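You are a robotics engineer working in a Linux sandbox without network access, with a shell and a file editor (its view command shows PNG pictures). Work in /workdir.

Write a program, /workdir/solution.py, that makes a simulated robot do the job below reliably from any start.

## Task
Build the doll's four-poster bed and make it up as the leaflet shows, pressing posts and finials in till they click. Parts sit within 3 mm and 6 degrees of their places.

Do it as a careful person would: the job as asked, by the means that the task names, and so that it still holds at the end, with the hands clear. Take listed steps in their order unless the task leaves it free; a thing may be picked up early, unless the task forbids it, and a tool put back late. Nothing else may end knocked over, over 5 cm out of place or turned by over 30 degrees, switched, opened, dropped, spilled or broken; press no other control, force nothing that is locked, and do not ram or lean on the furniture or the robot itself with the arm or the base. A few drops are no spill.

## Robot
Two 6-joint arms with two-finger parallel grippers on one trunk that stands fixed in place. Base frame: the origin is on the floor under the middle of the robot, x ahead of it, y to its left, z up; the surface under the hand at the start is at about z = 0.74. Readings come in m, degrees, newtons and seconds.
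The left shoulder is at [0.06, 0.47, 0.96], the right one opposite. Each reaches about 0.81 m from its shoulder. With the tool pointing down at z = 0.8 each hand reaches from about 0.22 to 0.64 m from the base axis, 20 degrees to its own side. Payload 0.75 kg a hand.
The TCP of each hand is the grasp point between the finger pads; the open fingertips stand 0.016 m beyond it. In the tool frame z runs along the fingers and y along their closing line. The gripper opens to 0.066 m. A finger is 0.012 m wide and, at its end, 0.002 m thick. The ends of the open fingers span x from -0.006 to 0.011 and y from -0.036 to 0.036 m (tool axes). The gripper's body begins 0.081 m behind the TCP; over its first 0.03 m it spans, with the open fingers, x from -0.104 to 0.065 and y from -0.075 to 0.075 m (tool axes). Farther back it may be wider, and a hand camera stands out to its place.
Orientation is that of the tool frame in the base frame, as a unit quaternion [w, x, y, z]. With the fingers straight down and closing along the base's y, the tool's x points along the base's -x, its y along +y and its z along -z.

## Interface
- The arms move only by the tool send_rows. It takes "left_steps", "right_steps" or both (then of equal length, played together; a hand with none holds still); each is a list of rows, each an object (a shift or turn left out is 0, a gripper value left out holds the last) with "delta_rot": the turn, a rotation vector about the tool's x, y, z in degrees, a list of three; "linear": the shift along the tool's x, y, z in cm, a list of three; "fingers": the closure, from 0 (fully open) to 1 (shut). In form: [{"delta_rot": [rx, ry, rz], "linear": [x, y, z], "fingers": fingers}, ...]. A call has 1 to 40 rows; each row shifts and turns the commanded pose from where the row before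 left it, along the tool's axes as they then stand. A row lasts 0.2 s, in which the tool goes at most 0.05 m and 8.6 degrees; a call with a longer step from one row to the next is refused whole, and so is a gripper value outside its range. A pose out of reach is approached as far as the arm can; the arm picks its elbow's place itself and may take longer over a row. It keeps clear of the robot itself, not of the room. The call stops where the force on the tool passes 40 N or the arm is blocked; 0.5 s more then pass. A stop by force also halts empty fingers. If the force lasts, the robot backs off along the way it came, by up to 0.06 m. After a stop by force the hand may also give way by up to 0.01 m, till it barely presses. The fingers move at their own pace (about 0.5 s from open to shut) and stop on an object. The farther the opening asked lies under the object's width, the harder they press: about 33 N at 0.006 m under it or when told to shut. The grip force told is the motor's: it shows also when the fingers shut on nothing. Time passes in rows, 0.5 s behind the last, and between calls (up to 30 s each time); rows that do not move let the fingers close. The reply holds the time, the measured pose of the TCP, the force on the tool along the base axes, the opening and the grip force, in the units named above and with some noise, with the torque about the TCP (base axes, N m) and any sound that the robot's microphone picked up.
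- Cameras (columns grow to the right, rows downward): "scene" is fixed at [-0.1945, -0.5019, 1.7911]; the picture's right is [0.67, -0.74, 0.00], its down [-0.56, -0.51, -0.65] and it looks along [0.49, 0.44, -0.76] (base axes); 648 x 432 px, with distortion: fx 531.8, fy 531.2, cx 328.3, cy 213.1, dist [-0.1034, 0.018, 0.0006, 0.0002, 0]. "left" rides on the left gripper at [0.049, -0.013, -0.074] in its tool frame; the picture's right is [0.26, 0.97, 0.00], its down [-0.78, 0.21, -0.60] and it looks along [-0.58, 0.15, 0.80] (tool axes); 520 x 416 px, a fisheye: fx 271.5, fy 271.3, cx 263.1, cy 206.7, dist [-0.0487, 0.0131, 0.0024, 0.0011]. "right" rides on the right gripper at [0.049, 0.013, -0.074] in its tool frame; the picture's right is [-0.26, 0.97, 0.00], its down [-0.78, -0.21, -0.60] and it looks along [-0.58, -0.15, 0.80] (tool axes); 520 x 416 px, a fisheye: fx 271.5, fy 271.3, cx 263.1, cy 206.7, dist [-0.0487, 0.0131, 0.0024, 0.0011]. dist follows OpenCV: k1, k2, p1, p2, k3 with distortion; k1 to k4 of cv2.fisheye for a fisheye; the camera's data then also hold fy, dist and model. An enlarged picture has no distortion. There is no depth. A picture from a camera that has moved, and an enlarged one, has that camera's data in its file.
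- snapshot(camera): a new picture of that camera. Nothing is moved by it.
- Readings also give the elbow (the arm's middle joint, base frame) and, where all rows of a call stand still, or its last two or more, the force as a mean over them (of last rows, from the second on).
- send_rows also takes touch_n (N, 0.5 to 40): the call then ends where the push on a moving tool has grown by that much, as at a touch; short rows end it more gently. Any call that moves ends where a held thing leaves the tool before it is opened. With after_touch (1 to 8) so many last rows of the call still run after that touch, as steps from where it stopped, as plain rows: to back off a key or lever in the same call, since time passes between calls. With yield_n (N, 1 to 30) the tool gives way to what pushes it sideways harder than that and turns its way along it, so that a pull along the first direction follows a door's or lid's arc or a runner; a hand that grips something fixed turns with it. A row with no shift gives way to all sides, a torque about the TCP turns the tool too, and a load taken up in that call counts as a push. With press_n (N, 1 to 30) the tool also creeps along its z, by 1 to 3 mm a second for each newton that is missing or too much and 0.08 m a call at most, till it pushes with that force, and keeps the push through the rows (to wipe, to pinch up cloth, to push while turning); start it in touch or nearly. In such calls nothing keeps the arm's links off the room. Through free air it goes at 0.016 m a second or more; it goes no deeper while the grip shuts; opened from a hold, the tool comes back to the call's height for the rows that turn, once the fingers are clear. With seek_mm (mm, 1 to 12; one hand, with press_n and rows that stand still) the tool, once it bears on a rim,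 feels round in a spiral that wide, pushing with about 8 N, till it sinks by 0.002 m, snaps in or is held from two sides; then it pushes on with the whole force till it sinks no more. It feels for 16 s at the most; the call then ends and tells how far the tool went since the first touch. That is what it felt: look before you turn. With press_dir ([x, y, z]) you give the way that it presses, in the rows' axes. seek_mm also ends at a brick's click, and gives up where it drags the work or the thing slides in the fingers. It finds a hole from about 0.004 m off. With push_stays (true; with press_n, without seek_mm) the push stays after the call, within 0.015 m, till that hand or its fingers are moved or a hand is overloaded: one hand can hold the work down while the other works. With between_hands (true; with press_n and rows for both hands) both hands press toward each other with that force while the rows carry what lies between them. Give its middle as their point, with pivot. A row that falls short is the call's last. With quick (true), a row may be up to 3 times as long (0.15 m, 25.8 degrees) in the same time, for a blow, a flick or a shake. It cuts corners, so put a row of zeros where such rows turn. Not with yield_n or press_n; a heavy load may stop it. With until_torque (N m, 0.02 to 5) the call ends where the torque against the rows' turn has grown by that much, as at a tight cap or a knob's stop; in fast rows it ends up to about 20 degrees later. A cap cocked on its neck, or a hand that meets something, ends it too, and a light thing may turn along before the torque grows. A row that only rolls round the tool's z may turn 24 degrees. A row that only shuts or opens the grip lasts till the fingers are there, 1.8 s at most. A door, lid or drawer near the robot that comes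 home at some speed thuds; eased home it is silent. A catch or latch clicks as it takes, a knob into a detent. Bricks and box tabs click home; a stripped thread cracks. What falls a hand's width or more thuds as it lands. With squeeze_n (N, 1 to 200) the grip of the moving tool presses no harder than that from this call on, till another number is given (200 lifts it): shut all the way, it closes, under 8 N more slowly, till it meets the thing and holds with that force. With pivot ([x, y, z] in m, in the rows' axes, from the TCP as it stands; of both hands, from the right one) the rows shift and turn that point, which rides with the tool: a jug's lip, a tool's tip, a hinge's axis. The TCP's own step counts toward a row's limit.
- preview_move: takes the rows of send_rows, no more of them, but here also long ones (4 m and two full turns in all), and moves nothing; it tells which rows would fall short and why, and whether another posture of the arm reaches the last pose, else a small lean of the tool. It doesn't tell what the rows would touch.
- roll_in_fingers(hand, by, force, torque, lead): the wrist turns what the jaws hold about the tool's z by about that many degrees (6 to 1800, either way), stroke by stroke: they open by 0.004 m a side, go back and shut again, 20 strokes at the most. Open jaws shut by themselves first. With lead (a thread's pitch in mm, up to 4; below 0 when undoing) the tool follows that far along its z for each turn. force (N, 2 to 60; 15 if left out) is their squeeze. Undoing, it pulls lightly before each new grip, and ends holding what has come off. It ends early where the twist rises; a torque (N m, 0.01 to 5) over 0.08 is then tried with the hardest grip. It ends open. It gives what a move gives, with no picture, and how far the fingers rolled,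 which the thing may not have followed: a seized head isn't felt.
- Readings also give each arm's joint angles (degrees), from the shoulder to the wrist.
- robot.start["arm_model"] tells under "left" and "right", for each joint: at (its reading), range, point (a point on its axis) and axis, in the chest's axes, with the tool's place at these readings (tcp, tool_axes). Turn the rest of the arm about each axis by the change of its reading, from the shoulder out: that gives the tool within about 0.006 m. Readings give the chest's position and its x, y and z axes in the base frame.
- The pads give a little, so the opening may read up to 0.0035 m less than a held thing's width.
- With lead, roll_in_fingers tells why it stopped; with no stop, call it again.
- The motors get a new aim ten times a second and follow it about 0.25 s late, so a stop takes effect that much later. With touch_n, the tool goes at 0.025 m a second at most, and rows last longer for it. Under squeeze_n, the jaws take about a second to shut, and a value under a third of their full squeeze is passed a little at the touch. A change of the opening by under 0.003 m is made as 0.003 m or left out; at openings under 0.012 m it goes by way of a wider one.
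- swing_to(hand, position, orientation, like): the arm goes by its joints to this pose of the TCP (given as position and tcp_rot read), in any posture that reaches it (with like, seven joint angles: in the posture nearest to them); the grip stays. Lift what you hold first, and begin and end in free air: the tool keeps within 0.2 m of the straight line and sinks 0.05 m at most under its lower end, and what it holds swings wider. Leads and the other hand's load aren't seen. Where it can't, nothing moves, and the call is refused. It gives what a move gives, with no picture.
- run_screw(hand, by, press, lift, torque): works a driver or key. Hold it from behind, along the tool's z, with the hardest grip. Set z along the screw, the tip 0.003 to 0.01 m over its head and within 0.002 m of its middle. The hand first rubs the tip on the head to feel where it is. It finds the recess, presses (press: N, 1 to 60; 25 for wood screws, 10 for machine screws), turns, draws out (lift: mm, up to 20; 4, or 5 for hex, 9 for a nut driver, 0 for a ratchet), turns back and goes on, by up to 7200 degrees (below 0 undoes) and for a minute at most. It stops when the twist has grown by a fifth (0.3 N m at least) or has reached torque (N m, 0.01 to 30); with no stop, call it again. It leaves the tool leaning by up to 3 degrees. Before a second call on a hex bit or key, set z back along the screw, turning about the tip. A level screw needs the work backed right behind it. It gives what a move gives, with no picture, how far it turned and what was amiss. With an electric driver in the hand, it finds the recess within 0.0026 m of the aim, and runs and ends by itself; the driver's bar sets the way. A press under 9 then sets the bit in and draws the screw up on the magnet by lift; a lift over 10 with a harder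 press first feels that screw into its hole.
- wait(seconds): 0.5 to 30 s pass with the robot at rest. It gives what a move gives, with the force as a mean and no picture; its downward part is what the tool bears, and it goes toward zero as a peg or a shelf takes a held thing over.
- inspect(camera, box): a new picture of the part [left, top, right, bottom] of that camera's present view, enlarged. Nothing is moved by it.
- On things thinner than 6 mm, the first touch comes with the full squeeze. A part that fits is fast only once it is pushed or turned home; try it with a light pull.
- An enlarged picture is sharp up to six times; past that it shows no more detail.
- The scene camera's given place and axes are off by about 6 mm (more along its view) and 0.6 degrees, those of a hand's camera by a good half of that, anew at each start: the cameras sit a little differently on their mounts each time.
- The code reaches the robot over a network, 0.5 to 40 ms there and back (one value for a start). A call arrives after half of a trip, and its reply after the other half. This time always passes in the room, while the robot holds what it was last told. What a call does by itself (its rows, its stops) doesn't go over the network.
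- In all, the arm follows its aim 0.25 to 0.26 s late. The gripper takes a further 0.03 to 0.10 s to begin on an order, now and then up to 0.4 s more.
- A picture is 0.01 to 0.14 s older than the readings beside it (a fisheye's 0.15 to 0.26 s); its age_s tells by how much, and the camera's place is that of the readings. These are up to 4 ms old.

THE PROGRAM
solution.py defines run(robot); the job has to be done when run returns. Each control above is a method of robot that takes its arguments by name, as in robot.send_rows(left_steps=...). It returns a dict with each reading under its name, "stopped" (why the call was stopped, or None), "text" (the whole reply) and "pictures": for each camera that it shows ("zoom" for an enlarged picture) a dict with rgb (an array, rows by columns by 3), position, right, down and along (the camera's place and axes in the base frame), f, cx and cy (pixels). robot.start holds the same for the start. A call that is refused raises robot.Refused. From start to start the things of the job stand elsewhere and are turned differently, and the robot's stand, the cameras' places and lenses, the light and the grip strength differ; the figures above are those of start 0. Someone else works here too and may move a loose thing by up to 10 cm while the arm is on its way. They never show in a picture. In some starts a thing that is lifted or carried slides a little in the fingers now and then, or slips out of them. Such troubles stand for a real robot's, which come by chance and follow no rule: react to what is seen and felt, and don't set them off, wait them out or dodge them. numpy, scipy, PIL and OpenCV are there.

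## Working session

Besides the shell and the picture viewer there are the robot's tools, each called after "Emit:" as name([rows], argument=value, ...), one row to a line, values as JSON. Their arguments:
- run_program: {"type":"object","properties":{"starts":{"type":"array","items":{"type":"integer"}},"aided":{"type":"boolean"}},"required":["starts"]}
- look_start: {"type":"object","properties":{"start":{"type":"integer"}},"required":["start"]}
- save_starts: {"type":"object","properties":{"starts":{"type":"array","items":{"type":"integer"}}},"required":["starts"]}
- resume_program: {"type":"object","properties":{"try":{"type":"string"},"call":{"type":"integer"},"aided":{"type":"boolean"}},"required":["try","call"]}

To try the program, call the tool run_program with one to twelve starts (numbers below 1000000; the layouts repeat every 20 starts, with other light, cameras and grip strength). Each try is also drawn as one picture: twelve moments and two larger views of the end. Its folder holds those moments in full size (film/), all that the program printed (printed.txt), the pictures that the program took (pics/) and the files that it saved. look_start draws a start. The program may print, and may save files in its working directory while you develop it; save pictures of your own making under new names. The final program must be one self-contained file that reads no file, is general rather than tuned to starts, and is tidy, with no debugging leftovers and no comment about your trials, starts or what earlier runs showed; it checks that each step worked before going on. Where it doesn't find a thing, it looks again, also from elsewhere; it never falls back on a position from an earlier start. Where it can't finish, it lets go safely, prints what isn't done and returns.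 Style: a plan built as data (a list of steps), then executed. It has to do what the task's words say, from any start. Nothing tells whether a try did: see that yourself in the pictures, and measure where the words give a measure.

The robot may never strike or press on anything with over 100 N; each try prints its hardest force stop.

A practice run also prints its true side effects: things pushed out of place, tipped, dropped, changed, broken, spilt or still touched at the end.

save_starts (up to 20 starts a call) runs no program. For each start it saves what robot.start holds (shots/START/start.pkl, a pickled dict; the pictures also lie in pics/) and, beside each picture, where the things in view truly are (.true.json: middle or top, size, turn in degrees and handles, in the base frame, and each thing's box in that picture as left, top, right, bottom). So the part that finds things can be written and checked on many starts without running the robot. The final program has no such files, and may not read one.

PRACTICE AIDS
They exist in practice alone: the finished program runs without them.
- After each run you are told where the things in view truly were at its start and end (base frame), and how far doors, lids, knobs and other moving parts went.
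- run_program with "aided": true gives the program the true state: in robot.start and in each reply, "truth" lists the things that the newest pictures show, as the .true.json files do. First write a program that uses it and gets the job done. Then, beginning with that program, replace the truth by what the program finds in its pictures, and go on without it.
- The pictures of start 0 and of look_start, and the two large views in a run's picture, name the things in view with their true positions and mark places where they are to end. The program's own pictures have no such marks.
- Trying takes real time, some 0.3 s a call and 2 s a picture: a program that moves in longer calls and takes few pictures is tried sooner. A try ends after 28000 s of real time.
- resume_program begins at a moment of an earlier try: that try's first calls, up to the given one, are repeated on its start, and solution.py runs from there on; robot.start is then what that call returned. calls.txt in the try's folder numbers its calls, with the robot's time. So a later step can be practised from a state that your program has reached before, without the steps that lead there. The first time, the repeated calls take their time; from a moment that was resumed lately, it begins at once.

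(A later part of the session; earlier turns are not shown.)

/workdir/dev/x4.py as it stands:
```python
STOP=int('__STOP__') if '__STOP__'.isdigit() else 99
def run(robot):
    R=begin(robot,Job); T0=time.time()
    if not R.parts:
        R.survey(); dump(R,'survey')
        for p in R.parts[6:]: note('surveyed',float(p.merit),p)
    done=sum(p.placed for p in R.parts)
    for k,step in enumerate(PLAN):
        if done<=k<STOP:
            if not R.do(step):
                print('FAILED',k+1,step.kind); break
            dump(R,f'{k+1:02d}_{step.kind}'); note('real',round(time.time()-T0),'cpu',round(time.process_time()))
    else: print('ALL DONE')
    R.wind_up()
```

```bash
cd /workdir; ls; wc -l src/*; cat dev/build.sh dev/b.sh
```

```text
__pycache__
dev
pics
runs
shots
solution.py
src
start0
    76 src/a_math.py
   139 src/b_solid.py
   117 src/c_model.py
   216 src/d_vision.py
   103 src/e_kin.py
   307 src/f_arm.py
   279 src/g_find.py
   290 src/h_room.py
   324 src/i_plan.py
   279 src/j_work.py
   225 src/k_job.py
  2355 total
#!/bin/bash
# usage: build.sh [experiment files...]  -> solution.py
cd /workdir
cat src/[a-z]_*.py > solution.py
for f in "$@"; do echo >> solution.py; cat "$f" >> solution.py; done
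python3 -m py_compile solution.py && wc -l solution.py
#!/bin/bash
# usage: b.sh [stop step] -> dev build
cd /workdir; sed "s/__STOP__/${1:-99}/g" dev/x4.py > /tmp/x.py; dev/build.sh dev/rec.py /tmp/x.py
```

```bash
cd /workdir; cat src/k_job.py; cat dev/rec.py dev/x4.py
```

```text
# ---------------------------------------------------------------- the job
# For parts that go into an opening: its depth, points round it, the part's size there, and the miss allowed; all in mm.
Fit = collections.namedtuple("Fit", "depth marks size within")
SLOT = Fit(11.2, list(itertools.product([0], (-30, 30), (11, 30))), 27, 0.45)
FITS = {
    "headboard": SLOT,
    "footboard": SLOT,
    "post": Fit(10.6, list(itertools.product((-9, 9), (-9, 9), (10, 35))), 15, 0.7),
    "canopy": Fit(7.7, list(itertools.product((-36, 36), (-68, 68), (-5, 25))), 70, 0.9),
    "finial": Fit(7.8, list(itertools.product((-9, 9), (-9, 9), (7, 35))), 15, 0.7),
}
EDGE = np.array([-4.8, 0, 7]) * MM
PRESSES = (8, 13, 18, 24, 30, 35, 40)


class Job(Hands):
    def on_bed(self, place, above=0.0):
        return shifted(self.bed.pose @ place, above * Z)

    def approach(self, arm, place, above, marks):
        """Carry the held part to a little over its place, and have the other camera look on."""
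        self.hover(arm, self.on_bed(place, above + 12 * MM), self.on_bed(place))
        self.watch(arm, marks, arm)
        self.look_in_hand([arm, arm.other], np.r_[marks, marks + 12 * MM * Z])

    def align(self, arm, place, above, marks, size, within):
        """Hold the part's origin so far above its place, as both cameras see it; a turn counts as the shift at this size."""
        part, weights = arm.held, np.array([1, 1, 0.4, size, size, size])
        for _ in range(4):
            arm.settle(self.on_bed(place, above) @ inv(part.local), part.local[:3, 3], size, 0.7 * within)
            before = inv(self.bed.pose) @ part.pose
            part.doubt = part.doubt + part.unsure(0.3, 0.5)
            seen = self.look([arm, arm.other], marks, part)
            after = inv(self.bed.pose) @ part.pose
            note("align", seen, fmt(gap(self.on_bed(place, above), part.pose)), "changed", fmt(gap(before, after)), part, self.bed)
            if seen < GLIMPSED:
                raise Trouble(f"the {part.kind} does not show over its place")
            if norm(weights * gap(before, after)) < within:
                return

    def insert(self, arm, place):
        """Lower the held part into its opening, aiming anew where it lands on the rim; a round one slides down once let go."""
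        part = arm.held
        depth, marks, size, within = (np.multiply(value, MM) for value in FITS[part.kind])
        marks = apply(self.on_bed(place), marks)
        self.approach(arm, place, depth, marks)
        self.bring(arm, self.on_bed(place, depth + 3 * MM))
        for attempt in range(8):
            if attempt % 2 == 0:
                if attempt:
                    self.look([arm, arm.other], marks, part)
                    self.watch(arm, marks, arm.other)
                self.align(arm, place, depth + 2 * MM, marks, size, within)
            miss = arm.settle(self.on_bed(place, depth + 1.5 * MM) @ inv(part.local), part.local[:3, 3], size, within)
            note("settled", miss, fmt(gap(self.on_bed(place, depth), part.pose)))
            self.bring(arm, self.on_bed(place, depth - 5.5 * MM), 2 * MM)
            self.shove(0.5)
            part.doubt = part.doubt + part.unsure(1, 2)
            if self.height(part, place) < depth - 3 * MM:
                seen = self.look([arm, arm.other], marks, part)
                note("entered?", seen, fmt(gap(self.on_bed(place, depth), part.pose)), part, self.bed)
                if self.height(part, place) < depth - 2.5 * MM:
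                    self.bring(arm, shifted(part.pose, -(self.height(part, place) + 1.5 * MM) * Z), 3 * MM)
                    arm.relax()
                    self.let_go(arm)
                    if part.kind in ROUND:
                        part.local, part.doubt = self.on_bed(place, MM), part.unsure((1, 1, 2), 2)
                    return
            self.bring(arm, self.on_bed(place, depth + 2.5 * MM))
        raise Trouble(f"the {part.kind} does not go in")

    def height(self, part, place):
        return part.pose[2, 3] - self.on_bed(place)[2, 3]

    def lay_on(self, arm, place):
        """Lay a soft part down; the mattress is aimed from above the rails that it goes between."""
        part, marks = arm.held, Part(arm.held.kind, self.on_bed(place)).marks
        rails = 6 * MM if part.kind == "mattress" else 0
        self.approach(arm, place, rails + 3 * MM, marks)
        self.align(arm, place, rails + 3 * MM, marks, 0.03, 1.0 * MM)
        miss = arm.settle(self.on_bed(place, rails + 0.5 * MM) @ inv(part.local), part.local[:3, 3], 0.03, 0.7 * MM)
        note("settled", miss, fmt(gap(self.on_bed(place), part.pose)))
        if rails:
            self.bring(arm, self.on_bed(place, -MM))
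        self.let_go(arm)

    def set_before(self, arm, place):
        """Put the trundle on the plate, and its nose under the bed."""
        part, before = arm.held, shifted(place, -18 * MM * X)
        self.hover(arm, self.on_bed(before, 12 * MM), self.on_bed(place))
        self.look_in_hand([arm], np.r_[part.marks, apply(self.on_bed(shifted(place, 0.05 * X)), part.corners)])
        self.bring(arm, self.on_bed(before, 3 * MM))
        arm.settle(self.on_bed(before, 2.5 * MM) @ inv(part.local), part.local[:3, 3], 0.05, 1.2 * MM, 3)
        self.bring(arm, self.on_bed(place, 0.5 * MM))
        self.let_go(arm)

    def push_under(self, part, place):
        """Push the trundle home with the fingertips, one on each side of its knob."""
        hands = [pose for pose, _, _ in pinches([(0, 0, 9.3)], Y, 10, range(-60, 1, 10), floor=6)]
        front = part.solids[0].points
        poses = [shifted(pose, front[:, 0].min() * X) for pose in fingertip_stances(hands, 0.035, front[:, 2].max())]
        grips = stances(poses, 0.035, np.zeros(len(poses)))
        way = cheapest([[Stations(self, arm, part, [pose], 0, grips) for pose in (part.pose, self.on_bed(place))]
                        for arm in self.arms], grips)
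        if way is None:
            raise Trouble("no hand can push the trundle")
        arm, stance = way.arm, inv(way.start) @ way.take
        arm.grip(way.width)
        self.travel(arm, arm.offsets.joints(part.pose @ shifted(stance, 4 * MM * (Z - X))), [arm.offsets.joints(way.leave)])
        self.make_sure(arm, part)
        arm.move(part.pose @ shifted(stance, -2 * MM * X))
        for short in np.array([25, 5, 0]) * MM:
            if (inv(self.on_bed(place)) @ part.pose)[0, 3] < -short - 0.7 * MM:
                stop = self.on_bed(shifted(place, -short * X))
                arm.move(stop @ stance, 5 * MM, free=False)
                part.local, part.doubt = stop, part.unsure((2, 2, 0.1), (0.1, 0.1, 2))
                self.shove(1)
                self.make_sure(arm, part)
                note("pushed", short, fmt(gap(stop @ stance, arm.pose)), fmt(gap(stop, part.pose)), part, self.bed)
                stance = shifted(stance, np.clip((inv(part.pose) @ arm.pose - stance)[0, 3], -2 * MM, 2 * MM) * X)
        arm.move(shifted(arm.pose, -15 * MM * X) @ frame(-20 * MM * Z), free=False)
        self.check(part, place)

    def press_home(self, part, place):
        """Bear on the top of a part that stands in its hole, with the lower edge of the shut fingers, till it clicks."""
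        if not any(arm.clicked for arm in self.arms):
            top, tilts = part.corners[:, 2].max() * Z, np.array([70, 64, 76, 58, 82])
            poses = [frame(top, turn(Y, 180 - tilt) @ turn(Z, 180)) @ frame(-EDGE) for tilt in tilts]
            way = station(self, self.arms, part, endings(part.kind, self.on_bed(place)), stances(poses, 0, abs(tilts - 70) / 20))
            if way is None:
                raise Trouble(f"no hand can press on the {part.kind}")
            arm = way.arm
            note("press plan", arm.hand, float(way.cost), round(angle(way.take[:3, 2], -Z)))
            arm.grip(0, FIRMLY)
            self.travel(arm, arm.offsets.joints(shifted(way.take, 15 * MM * Z)), [arm.offsets.joints(way.take)])
            with contextlib.suppress(Trouble):
                self.watch(arm, np.r_[part.marks, [apply(arm.pose, EDGE)]], arm)
            around = apply(part.pose, top) + 0.04 * np.r_[np.eye(3), -np.eye(3)]
            seen = self.look([arm, arm.other], np.r_[part.marks, around], part, ROUGHLY[2:])
            note("there", seen, part, self.bed)
            stance = shifted(way.take, apply(part.pose, top) - apply(way.take, EDGE))
            arm.move(shifted(stance, 3 * MM * Z), 3 * MM)
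            miss = arm.settle(shifted(stance, 2.5 * MM * Z), EDGE, 0.01, 1.3 * MM, 3)
            note("over top", miss)
            for newtons in PRESSES:
                if not arm.clicked and apply(arm.pose, EDGE)[2] > apply(stance, EDGE)[2] - 8 * MM:
                    arm.press(stance, EDGE, -newtons * Z)
                    note("pressed", newtons, fmt(gap(stance @ frame(EDGE), arm.pose @ frame(EDGE))), force(arm), arm.opening, part)
            arm.relax()
            arm.move(shifted(stance, 15 * MM * Z), free=False)
            self.shove(1.5)
            if not arm.clicked:
                part.begun = False
                raise Trouble(f"the {part.kind} did not click")
        part.local = place

    def make_sure(self, arm, part):
        """See that a part which was let go is still there."""
        seen = self.look([arm], part.marks, part, ROUGHLY[2:])
        note("there", seen, part, self.bed)
        if seen < GLIMPSED:
            part.begun = False
            raise Trouble(f"the {part.kind} is not where it was left")

    def check(self, part, place):
        """Make sure that a part which was let go sits in its place."""
        self.shove(1)
        goal = self.nearest(part, place)
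        part.local = self.on_bed(goal)
        part.doubt = part.unsure((2, 2, 0.3), (0.3, 0.3, 3)) if part.kind == "trundle" else part.unsure(2, 3)
        seen = self.look(self.arms, part.marks, part, ROUGHLY[2:])
        note("check", seen, fmt(gap(self.on_bed(goal), part.pose)), part, self.bed)
        if seen < GLIMPSED or not self.sits(part, place):
            part.begun = False
            raise Trouble(f"the {part.kind} does not sit right")
        level = [1, 1, 0, 0, 0, 1] if part.kind in ("trundle", *SOFT) else 0
        part.local = nudged(goal, gap(goal, inv(self.bed.pose) @ part.pose) * level)

    def install(self, step, part):
        """Bring a part to its place, unless it is there already, and see that it sits."""
        taken = not part.begun and self.fetch(part, step.place)
        if taken:
            step.put(self, *taken)
        part.begun = True
        step.finish(self, part, step.place)
        part.parent, part.placed, part.merit = self.bed, True, 1

    def do(self, step):
        """Carry out a step of the plan with the part that is known best; tells whether it is done."""
        part = max((part for part in self.parts if part.kind == step.kind and not part.placed), key=lambda part: part.merit)
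        return self.persist(self.install, step, part)

    def wind_up(self):
        """Put down what is still held, and take the hands away."""
        for arm in self.arms:
            with contextlib.suppress(Trouble):
                if arm.held:
                    self.put_aside(arm)
        self.withdraw()
        for arm in 2 * self.arms:
            with contextlib.suppress(Trouble):
                self.park(arm)


Step = collections.namedtuple("Step", "kind place put finish")
PLAN = [
    Step("trundle", at(63.4, 0, FLOOR_Z), Job.set_before, Job.push_under),
    Step("headboard", at(BED_X, 68, 38, 90), Job.insert, Job.check),
    Step("footboard", at(BED_X, -68, 38, 90), Job.insert, Job.check),
    Step("mattress", at(BED_X, 0, DECK_Z), Job.lay_on, Job.check),
    Step("pillow", at(BED_X, 44.3, 57), Job.lay_on, Job.check),
    Step("quilt", at(BED_X, -16.3, 57), Job.lay_on, Job.check),
    *(Step("post", at(x, y, 39.4), Job.insert, Job.press_home) for x, y in SOCKETS),
    Step("canopy", at(BED_X, 0, 149.2), Job.insert, Job.check),
    *(Step("finial", at(x, y, 158.4), Job.insert, Job.press_home) for x, y in SOCKETS),
]


def run(robot):
    job = Job(robot)
    undone = list(itertools.dropwhile(job.do, PLAN)) if job.survey() else PLAN
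    job.wind_up()
    print(f"Not done: {', '.join(step.kind for step in undone)}." if undone else "The bed is built and made up.")
# dev only: records every call and reply
import pickle,time
np.set_printoptions(precision=2,suppress=True,linewidth=200)
LOGF=open('log.txt','w') if __import__('os').getcwd()!='/workdir' else None
class Recorder:
    def __init__(s,robot):
        s.robot=robot; s.start=robot.start; s.Refused=robot.Refused; s.f=open('calls.pkl','wb'); s.n=0; s.truth=robot.start.get('truth'); s.time=0; s.last=robot.start
        pickle.dump(('start',{},robot.start),s.f)
    def __getattr__(s,name):
        def call(**k):
            try: r=getattr(s.robot,name)(**k)
            except s.Refused as e: pickle.dump((name,k,str(e)),s.f); s.f.flush(); print('REFUSED',name,e); raise
            s.n+=1; pickle.dump((name,k,r),s.f); s.f.flush()
            if r.get('truth'): s.truth=r['truth']
            if 'time' in r: s.time=r['time']; s.last=r
            extra=[l for l in r['text'].split('\n') if not l.startswith(('time','left_','right_','chest','left joints','right joints'))]
            if extra and name not in('snapshot','inspect'): print(f'  [{s.n} {s.time}]',' | '.join(extra)[:200],file=LOGF)
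            return r
        return call
def fmt(g): return f'{(g[:3]*1e3).round(1)} {np.degrees(g[3:]).round(2)}'
KINDNAME={'bed frame':'bed','linen trundle':'trundle','striped mattress':'mattress','patchwork quilt':'quilt','bed pillow':'pillow','canopy frame':'canopy','brass finial':'finial','bed post':'post','headboard':'headboard','footboard':'footboard'}
DEV={}
def vs_truth(part):
    tr=DEV['robot'].truth or []
    b=[t for t in tr if 'grey' in t['name']]
    if b: DEV['O']=np.array([*b[0]['centre'][:2],.749])
    L=[t for t in tr if KINDNAME.get(t['name'])==part.kind]; R=part.pose[:3,:3]
    s=f"{part.kind}@{(part.centre*1e3).round(1)} yaw{np.degrees(np.arctan2(R[1,0],R[0,0])):.1f} tilt{angle(R[:,2],Z):.1f}"
    if L and 'O' in DEV:
        t=min(L,key=lambda t:norm(np.array(t['centre'])-DEV['O']-part.centre))
        s+=f" (true {((np.array(t['centre'])-DEV['O'])*1e3).round().astype(int)} {t['yaw']+90:.0f} {t['tilt']})"
    return s
def note(*a):
    print(f"[{DEV['robot'].n+DEV.get('n0',0)} {DEV['robot'].time:.0f}]",*(vs_truth(x) if isinstance(x,Part) else (f'{x*1e3:.1f}mm' if abs(x)<.07 else f'{x:.2f}') if isinstance(x,float) else x for x in a),flush=True,file=LOGF)
def dump(R,tag,**extra):
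    n=DEV['robot'].n+DEV.get('n0',0)
    D=dict(n=n,extra=extra,tag=tag,key=[DEV['robot'].last[h+'_position'] for h in HANDS],t=DEV['robot'].time,O=DEV.get('O'),arms=[dict(o=dict(a.offsets.__dict__),l=dict(a.lead.__dict__),cam=a.camera.local,tone=a.mat_tone,aim=a.aim,held=R.parts.index(a.held) if a.held else None,hold=(a.hold,a.hold_opening,a.clicked)) for a in R.arms],
      bed=(R.bed.local,R.bed.doubt),parts=[{k:v for k,v in p.__dict__.items() if k not in('parent','solids','corners','middle')} for p in R.parts],start=DEV['start'])
    pickle.dump(D,open(f'state_{tag}.pkl','wb')); print('DUMP',tag,'call',n,flush=True,file=LOGF)
def begin(robot,cls,state=None):
    robot=DEV['robot']=Recorder(robot); DEV['start']=robot.start
    import glob
    if robot.start['time']==0: DEV['R']=cls(robot); return DEV['R']
    key=[robot.start[h+'_position'] for h in HANDS]
    if not state:
        L=[(norm(np.ravel(pickle.load(open(f,'rb')).get('key',9))-np.ravel(key))+abs(pickle.load(open(f,'rb')).get('t',-9)-robot.start['time']),f) for f in sorted(glob.glob('/workdir/runs/*/state_*.pkl'))[-200:]]
        state=min(L)[1]; print('resuming',state,round(min(L)[0],3))
    D=pickle.load(open(state,'rb')); now=robot.start; DEV['start']=robot.start=D['start']; DEV['n0']=D['n']; DEV['tag']=D.get('tag'); DEV['extra']=D.get('extra')
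    if D['O'] is not None: DEV['O']=D['O']
    R=cls(robot); R.parts=[Part(d['kind']) for d in D['parts']]
    for p,d in zip(R.parts,D['parts']): p.__dict__.update(d); p.parent=R.bed if p.placed else None
    if 'bed' in D: R.bed.local,R.bed.doubt=D['bed']
    DEV['R']=R
    for a,d in zip(R.arms,D['arms']):
        a.offsets.__dict__.update(d['o']); a.lead.__dict__.update(d['l']); a.camera.local=d['cam']; a.mat_tone=d['tone']; a.aim=d['aim']; a.hold,a.hold_opening,a.clicked=d.get('hold',(None,0,False))
        if d['held'] is not None: a.held=R.parts[d['held']]; a.held.parent=a.tool
    R.arms[0].call(robot.wait,seconds=.5)
    return R
def sketch(views,bodies,fitted):
    if 'robot' not in DEV or not DEV.get('draw',True): return
    ims=[]
    for v in views:
        im=v.rgb.astype(np.uint8).copy(); P,u,n,m,o=outline(v,bodies,fitted,7)
        if len(P):
            off,s=find_edges(v,u,n,m,4)
            for j,x in enumerate(u): cv2.circle(im,tuple((x*16).astype(int)),14,(0,255,0) if abs(off[j])<1.6 and s[j]>.12 else (255,0,255),-1,cv2.LINE_AA,4)
        ims.append(cv2.resize(im,(520,520)))
    cv2.imwrite(f"fit_{DEV['robot'].n+DEV.get('n0',0):04d}.jpg",np.hstack(ims)[...,::-1])
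_fit,_best_fit=fit,best_fit
def fit(views,bodies,fitted,unknowns,reaches):
    r=_fit(views,bodies,fitted,unknowns,reaches)
    if sum(not getattr(u,"placed",False) for u in unknowns)>2: sketch(views,bodies,fitted)
    return r
def best_fit(views,bodies,part,starts,reaches,*a):
    r=_best_fit(views,bodies,part,starts,reaches,*a)
    if reaches==ROUGHLY[1:]: sketch(views,[b for b in bodies if b is not part]+[part],[part])
    return r
_pin_down=pin_down
def pin_down(views,bodies,part):
    r=_pin_down(views,bodies,part)
    sketch(views,[b for b in bodies if b is not part]+[part],[part])
    if 'R' in DEV: snap('examine',views,part)
    return r
_vi=View.__init__
def _init(s,p,c): _vi(s,p,c); s.call=DEV['robot'].n if 'robot' in DEV else 0
View.__init__=_init
def snap(tag,views,part):
    R=DEV['R']
    with open('harvest.pkl','ab') as f: pickle.dump(dict(tag=tag,n=DEV['robot'].n,views=[dict(call=v.call,cam=v.camera.pose,mat=v.mat,hand=[a.hand for a in R.arms if a.camera is v.camera]) for v in views],part=R.parts.index(part) if part in R.parts else None,
        parts=[(p.kind,p.pose,p.placed,p.carried) for p in R.parts],bed=R.bed.pose,arms=[(a.hand,a.pose,a.opening) for a in R.arms],truth=DEV['robot'].truth,O=DEV.get('O')),f)
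_locate=Room.locate
def _loc(s,views,parts=(),reaches=CLOSELY):
    r=_locate(s,views,parts,reaches); snap(__import__('sys')._getframe(2).f_code.co_name,views,parts[0] if parts else None); return r
Room.locate=_loc
def force(a): return np.round(DEV['robot'].last[a.hand+'_ft_force'],1)
STOP=int('__STOP__') if '__STOP__'.isdigit() else 99
def run(robot):
    R=begin(robot,Job); T0=time.time()
    if not R.parts:
        R.survey(); dump(R,'survey')
        for p in R.parts[6:]: note('surveyed',float(p.merit),p)
    done=sum(p.placed for p in R.parts)
    for k,step in enumerate(PLAN):
        if done<=k<STOP:
            if not R.do(step):
                print('FAILED',k+1,step.kind); break
            dump(R,f'{k+1:02d}_{step.kind}'); note('real',round(time.time()-T0),'cpu',round(time.process_time()))
    else: print('ALL DONE')
    R.wind_up()
```

```bash
cd /workdir; cat src/a_math.py src/b_solid.py src/c_model.py
```

```text
import collections
import contextlib
import copy
import functools
import heapq
import itertools

import cv2
import numpy as np
from scipy import ndimage
from scipy.linalg import block_diag
from scipy.spatial import ConvexHull
from scipy.spatial.transform import Rotation

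# ---------------------------------------------------------------- frames
MM = 1e-3
X, Y, Z = np.eye(3)
DRAWS = np.random.default_rng(0).standard_normal((100, 6))


def unit(v):
    v = np.asarray(v, float)
    return v / np.maximum(np.linalg.norm(v, axis=-1, keepdims=True), 1e-12)


def norm(v):
    return np.linalg.norm(v, axis=-1)


def turn(axis, degrees):
    return Rotation.from_rotvec(unit(axis) * np.radians(degrees)).as_matrix()


def rotvec(R):
    return Rotation.from_matrix(R[:3, :3]).as_rotvec()


def frame(p=(0, 0, 0), R=np.eye(3)):
    T = np.eye(4)
    T[:3, :3], T[:3, 3] = R, p
    return T


def inv(T):
    return frame(-T[:3, :3].T @ T[:3, 3], T[:3, :3].T)


def apply(T, P):
    return np.asarray(P) @ T[:3, :3].T + T[:3, 3]


def shifted(T, d):
    return frame(T[:3, 3] + d, T[:3, :3])


def nudged(T, d):
    """T shifted by d[:3] and turned about its own origin by d[3:], both in the outer axes."""
    return frame(T[:3, 3] + d[:3], Rotation.from_rotvec(d[3:]).as_matrix() @ T[:3, :3])


def gap(A, B):
    """The nudge that takes A to B."""
    return np.r_[B[:3, 3] - A[:3, 3], rotvec(B[:3, :3] @ A[:3, :3].T)]


def angle(a, b):
    return np.degrees(np.arccos(np.clip(np.dot(unit(a), unit(b)), -1, 1)))


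def thinned(points, spacing):
    return points[np.unique(np.round(points / spacing), axis=0, return_index=True)[1]]


def spread(mm, degrees):
    """The covariance of a pose, from its spread along and about the three axes."""
    return np.diag(np.r_[np.broadcast_to(mm, 3) * MM, np.radians(np.broadcast_to(degrees, 3))] ** 2)


# ---------------------------------------------------------------- solids and bodies
class Solid:
    """A convex piece of one material, given by its corner points in mm."""

    def __init__(self, points, material):
        self.material = material
        self.points = np.asarray(points, float) * MM
        hull = ConvexHull(self.points)
        planes = hull.equations
        self.planes = planes[np.unique(planes.round(6) + 0.0, axis=0, return_index=True)[1]]
        face, corner = np.nonzero(hull.neighbors > np.arange(len(planes))[:, None])
        sides = np.stack([planes[face, :3], planes[hull.neighbors[face, corner], :3]], 1)
        ends = np.stack([hull.simplices[face, (corner + 1) % 3], hull.simplices[face, (corner + 2) % 3]], 1)
        real = (sides[:, 0] * sides[:, 1]).sum(1) < 0.9999
        self.ends, self.sides = self.points[ends[real]], sides[real]
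        self.centre = (self.points.min(0) + self.points.max(0)) / 2
        self.half, self.radius = self.points.max(0) - self.centre, norm(self.points - self.centre).max()

    def wire(self):
        """Points along the edges."""
        return thinned(np.concatenate([np.linspace(a, b, int(norm(b - a) / 0.003) + 2) for a, b in self.ends]), 1.5 * MM)

    def heights(self, points):
        """How far each point lies outside each face."""
        return points @ self.planes[:, :3].T + self.planes[:, 3]

    def hit(self, origin, rays):
        """Where rays from origin enter the solid (inf if they miss), and the normal there."""
        slope = rays @ self.planes[:, :3].T
        slope[np.abs(slope) < 1e-9] = 1e-9
        t = -(self.planes[:, :3] @ origin + self.planes[:, 3]) / slope
        enter = np.where(slope < 0, t, -np.inf)
        face = enter.argmax(1)
        t_in = enter[np.arange(len(rays)), face]
        inside = (t_in < np.where(slope > 0, t, np.inf).min(1)) & (t_in > 0)
        return np.where(inside, t_in, np.inf), self.planes[face, :3]


def box(x, y, z, material):
    return Solid(list(itertools.product(x, y, z)), material)


def about(middle, half):
    return middle - half, middle + half


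def ring(radius, z, at=(0, 0), n=24):
    a = np.arange(n) * 2 * np.pi / n
    return np.c_[at[0] + radius * np.cos(a), at[1] + radius * np.sin(a), np.full(n, z)]


def bore(at, z, radius):
    """The dark mouth of a round hole."""
    return Solid(np.r_[ring(radius, z, at), ring(radius, z + 0.02, at)], "hole")


def turned(material, *pieces):
    """A body of revolution about z, from convex pieces of its (z, radius) outline."""
    return [Solid(np.concatenate([ring(r, z) for z, r in piece]), material) for piece in pieces]


def cushion(size, corner, edge, material, side_material=None):
    """A box with rounded upright corners and rounded upper and lower edges; its sides may be of other stuff."""
    def layers(*degrees):
        points = []
        for a, b in itertools.product(np.radians(np.arange(0, 91, 22.5)), np.radians(degrees)):
            r = corner - edge + edge * np.cos(b)
            z = edge * (1 + np.sin(b)) + (size[2] - 2 * edge) * (b > 0)
            points += [[u * (size[0] / 2 - corner + r * np.cos(a)), v * (size[1] / 2 - corner + r * np.sin(a)), z]
                       for u in (-1, 1) for v in (-1, 1)]
        return points

    if side_material:
        return [Solid(layers(30, 60, 90), material), Solid(layers(-90, -60, -30, 0, 1e-6, 30), side_material)]
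    return [Solid(layers(-90, -60, -30, 0, 1e-6, 30, 60, 90), material)]


class Body:
    """Solids that move together. `local` is their pose on the parent, or on the board if there is none."""

    def __init__(self, solids=(), local=np.eye(4), parent=None):
        self.solids, self.local, self.parent = solids, local, parent

    @property
    def pose(self):
        return self.parent.pose @ self.local if self.parent else self.local

    def rides_on(self, other):
        return self is other or bool(self.parent and self.parent.rides_on(other))


def cast(bodies, origin, rays):
    """For each ray: the distance to the first solid, its material and normal, and its body's number."""
    depth, normal = np.full(len(rays), np.inf), np.zeros((len(rays), 3))
    material, owner = np.full(len(rays), "", "U10"), np.full(len(rays), -1)
    for number, body in enumerate(bodies):
        R = body.pose[:3, :3]
        o, d = apply(inv(body.pose), origin), rays @ R
        centres = np.array([s.centre for s in body.solids]) - o
        radii = np.array([s.radius for s in body.solids])
        near = (centres ** 2).sum(1)[:, None] - (centres @ d.T) ** 2 < radii[:, None] ** 2
        for solid, row in zip(body.solids, near):
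            i = np.flatnonzero(row)
            if len(i):
                t, n = solid.hit(o, d[i])
                first = t < depth[i]
                i = i[first]
                depth[i], normal[i], material[i], owner[i] = t[first], n[first] @ R.T, solid.material, number
    return depth, material, normal, owner


class Obstacles:
    """Bodies as they stand now, made ready for testing others against them."""

    def __init__(self, bodies):
        self.pieces = [(solid, pose) for body in bodies for pose in [body.pose] for solid in body.solids if solid.material != "hole"]
        poses = np.array([pose for _, pose in self.pieces]).reshape(-1, 4, 4)
        centres, halves = (np.reshape([getattr(solid, name) for solid, _ in self.pieces], (-1, 3, 1)) for name in ("centre", "half"))
        self.centres = (poses[:, :3, :3] @ centres)[..., 0] + poses[:, :3, 3]
        self.halves = (np.abs(poses[:, :3, :3]) @ halves)[..., 0]

    def clearance(self, bodies, enough, least=-np.inf):
        """How far the bodies keep from these, up to `enough`; the search ends once it is under `least`."""
        other, result = Obstacles(bodies), enough
        apart = (np.abs(other.centres[:, None] - self.centres) - other.halves[:, None] - self.halves).max(-1)
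        for i, j in sorted(zip(*np.nonzero(apart < enough)), key=apart.__getitem__):
            (a, A), (b, B) = other.pieces[i], self.pieces[j]
            D = inv(B) @ A
            if b.heights(apply(D, a.points)).min(0).max() < result > a.heights(apply(inv(D), b.points)).min(0).max():
                result = min(result, b.heights(apply(D, a.wire)).max(1).min(), a.heights(apply(inv(D), b.wire)).max(1).min())
                if result < least:
                    break
        return result

    def clear(self, bodies, margin):
        return self.clearance(bodies, margin, margin) >= margin


# ---------------------------------------------------------------- the kit, in mm
# The board's frame: origin in the middle of the mat's top, x away from the robot, z up.
SIDES = (-1, 1)
TABLE_Z, FLOOR_Z, DECK_Z, SLOT_Z, FRAME_Z = -9.0, 17.6, 39.0, 49.2, 50.0
BOARD_HALF = np.array([160, 390]) * MM
BED_X = 75.0
SOCKETS = [(BED_X + 36 * a, 68.0 * b) for a in (1, -1) for b in SIDES]
POST_HOLDERS = [(95.0, -165.0 - 58 * k) for k in range(4)]
FINIAL_STANDS = [(-115.0, a * y) for a in SIDES for y in (275.0, 330.0)]
PANEL_HOLDERS = {"headboard": (-110.0, 185.0), "footboard": (-110.0, -185.0)}


def board_solids():
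    solids = [box((-160, 160), (-390, 390), (TABLE_Z, -0.01), "pine"), box((-160, 160), (-390, 390), (-0.01, 0), "mat")]
    for x, y in PANEL_HOLDERS.values():
        solids.append(box(about(x, 8.2), about(y, 33.8), (0, 13), "pine"))
    for x, y in FINIAL_STANDS:
        solids += [box(about(x, 9.6), about(y, 9.6), (0, 8), "pine"), bore((x, y), 8, 3.7)]
    for x, y in POST_HOLDERS:
        solids += [box(about(x, 10.5), about(y, 10.5), (0, 11.6), "pine"), bore((x, y), 11.6, 4.3)]
    return solids


def bed_solids():
    """The bed's frame on its plate, which stands loose on the mat; it starts out with its origin on the board's."""
    solids = [box((-25, 133), (-105, 105), (0, FLOOR_Z), "pine"), box(about(BED_X, 29.5), (-61, 61), (36.9, DECK_Z), "pine")]
    for x, y in SOCKETS:
        solids += [box(about(x, 6.95), about(y, 6.95), (FLOOR_Z, FRAME_Z), "mahogany"), bore((x, y), FRAME_Z, 4.26)]
    for a in SIDES:
        solids += [box(about(BED_X, 29.05), about(68 * a, 6.95), (34.4, SLOT_Z), "mahogany"),
                   box(about(BED_X, 27.65), about(68 * a, 2.4), (SLOT_Z, SLOT_Z + 0.02), "hole"),
                   box(about(BED_X + 32.25 * a, 2.75), (-61.05, 61.05), (36.9, 47.2), "mahogany"),
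                   box(about(BED_X, 32), about(54.8 * a, 3.3), (FLOOR_Z, 36.9), "mahogany")]
    return solids


def surround_solids():
    """The table, its brink, over which a thing may stick out, and the room that the leaflet takes up."""
    leaflet = [(x, y, z) for x, z in [(180, TABLE_Z), (390, 260), (390, TABLE_Z)] for y in (-270, 270)]
    return [box((-184, 420), (-600, 600), (-50, TABLE_Z), "table"), box((-215, -184), (-600, 600), (-50, TABLE_Z), "brink"),
            Solid(leaflet, "")]


GROUND = Obstacles([Body(board_solids()[:2] + surround_solids()[:1])])


def robot_solids():
    """The robot's own deck, with room to spare, in its base frame."""
    return [box((-400, 184), (-700, 700), (500, 848), "")]


def trundle_solids():
    nose = [(x, a * y, z) for x, y, top in [(36.4, 49.2, 16.2), (41, 45.6, 13.6)] for a in SIDES for z in (0, top)]
    solids = [box((-27, -23.7), (-52, 52), (0.5, 17.5), "mahogany"), box((-23.7, -21.2), (-46.3, 46.3), (0, 16.2), "pine"),
              box((-21.2, 36.4), (-46.3, 46.3), (0, 1.8), "pine"), Solid(nose, "pine"),
              *(box((-23.7, 36.4), about(47.75 * a, 1.45), (0, 16.2), "pine") for a in SIDES)]
    for piece in ([(-41, 3.6), (-39.6, 5), (-35, 5), (-33, 2.3)], [(-33, 2.3), (-27, 2.3)]):
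        solids.append(Solid(np.concatenate([ring(r, x) for x, r in piece])[:, [2, 0, 1]] + [0, 0, 9.3], "brass"))
    return solids


def panel_solids(height, arch):
    outline = [(-1, 0), (1, 0)] + [(a, height - arch * a * a) for a in np.linspace(-1, 1, 9)]
    return [Solid([(x, 26.8 * a, z) for x in (-2, 2) for a, z in outline], "panel")]


def quilt_solids():
    patches = [((-10.25, 10.25), (30.75, 40.6)), ((10.25, 20.5), (20.5, 30.75)), ((-20.5, -10.25), (20.5, 30.75)),
               ((20.5, 27.6), (10.25, 20.5)), ((-27.6, -20.5), (10.25, 20.5))]
    return [*cushion((56, 82, 9), 9, 3.3, "patchwork"),
            *(box(x, a * np.array(y), (3, 9.02), "rose") for x, y in patches for a in SIDES)]


def canopy_solids():
    solids = [box((-34.1, 34.1), (-2.9, 2.9), (0.5, 16.9), "mahogany")]
    for a in SIDES:
        solids += [box(about(36 * a, 1.9), (-61.55, 61.55), (0.5, 16), "mahogany"),
                   box((-29.55, 29.55), about(68 * a, 1.9), (0.5, 16), "mahogany")]
        for b in SIDES:
            solids += [box(about(36 * a, 6.45), about(68 * b, 6.45), (0, 17), "mahogany"),
                       bore((36 * a, 68 * b), 17, 3.62)]
    return solids


SHAPES = {
    "bed": bed_solids(),
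    "trundle": trundle_solids(),
    "headboard": panel_solids(56, 6.7),
    "footboard": panel_solids(34, 6.2),
    "mattress": cushion((56.4, 119.2, 18.2), 10, 2, "ticking", "band"),
    "pillow": cushion((44, 26, 12), 8, 3, "linen"),
    "quilt": quilt_solids(),
    "canopy": canopy_solids(),
    "post": turned("mahogany", [(0, 2.5), (2.5, 3.7), (11.5, 3.7)], [(11.5, 6.3), (17, 6.3), (19.5, 4.1)],
                   [(19.5, 4.1), (29, 5.9), (37, 5.9), (45.5, 4)], [(45.5, 4), (48.5, 5.8), (51.5, 5.8), (54.5, 4.4)],
                   [(54.5, 4.4), (64, 5.3), (82, 5.2), (102, 3.9)], [(102, 3.9), (105.5, 6), (109.5, 6)],
                   [(109.5, 2.9), (115, 2.9), (117.5, 1.5)]),
    "finial": turned("brass", [(0, 1.7), (2.3, 3), (7.2, 3)], [(7.2, 5.4), (9.2, 5.4), (11, 3.4)],
                     [(11, 3.4), (13.3, 5.9), (20.5, 5.9), (24, 3.7), (26.3, 0.7)]),
}

FLAT, ON_ITS_SIDE, ON_ITS_FACE = np.eye(4), frame(6 * MM * Z, turn(Y, 90)), frame(2 * MM * Z, turn(Y, 90))
ROUND = ("post", "finial")
Kind = collections.namedtuple("Kind", "rest spins yaw_period yaw_step lopsided")
KINDS = {
    "trundle": Kind(FLAT, [0], 360, 12, False),
    "canopy": Kind(FLAT, [0, 180], 180, 6, False),
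    "quilt": Kind(FLAT, [0, 180], 180, 12, False),
    "mattress": Kind(FLAT, [0, 180], 180, 9, False),
    "pillow": Kind(FLAT, [0, 180], 180, 15, False),
    "finial": Kind(ON_ITS_SIDE, [0, -12, 12], 360, 30, True),
    "post": Kind(ON_ITS_SIDE, [0, -12, 12, -24, 24, -40, 40, -60, 60], 360, 8, True),
    "headboard": Kind(ON_ITS_FACE, [0, 180], 360, 12, True),
    "footboard": Kind(ON_ITS_FACE, [0, 180], 360, 12, True),
}
```

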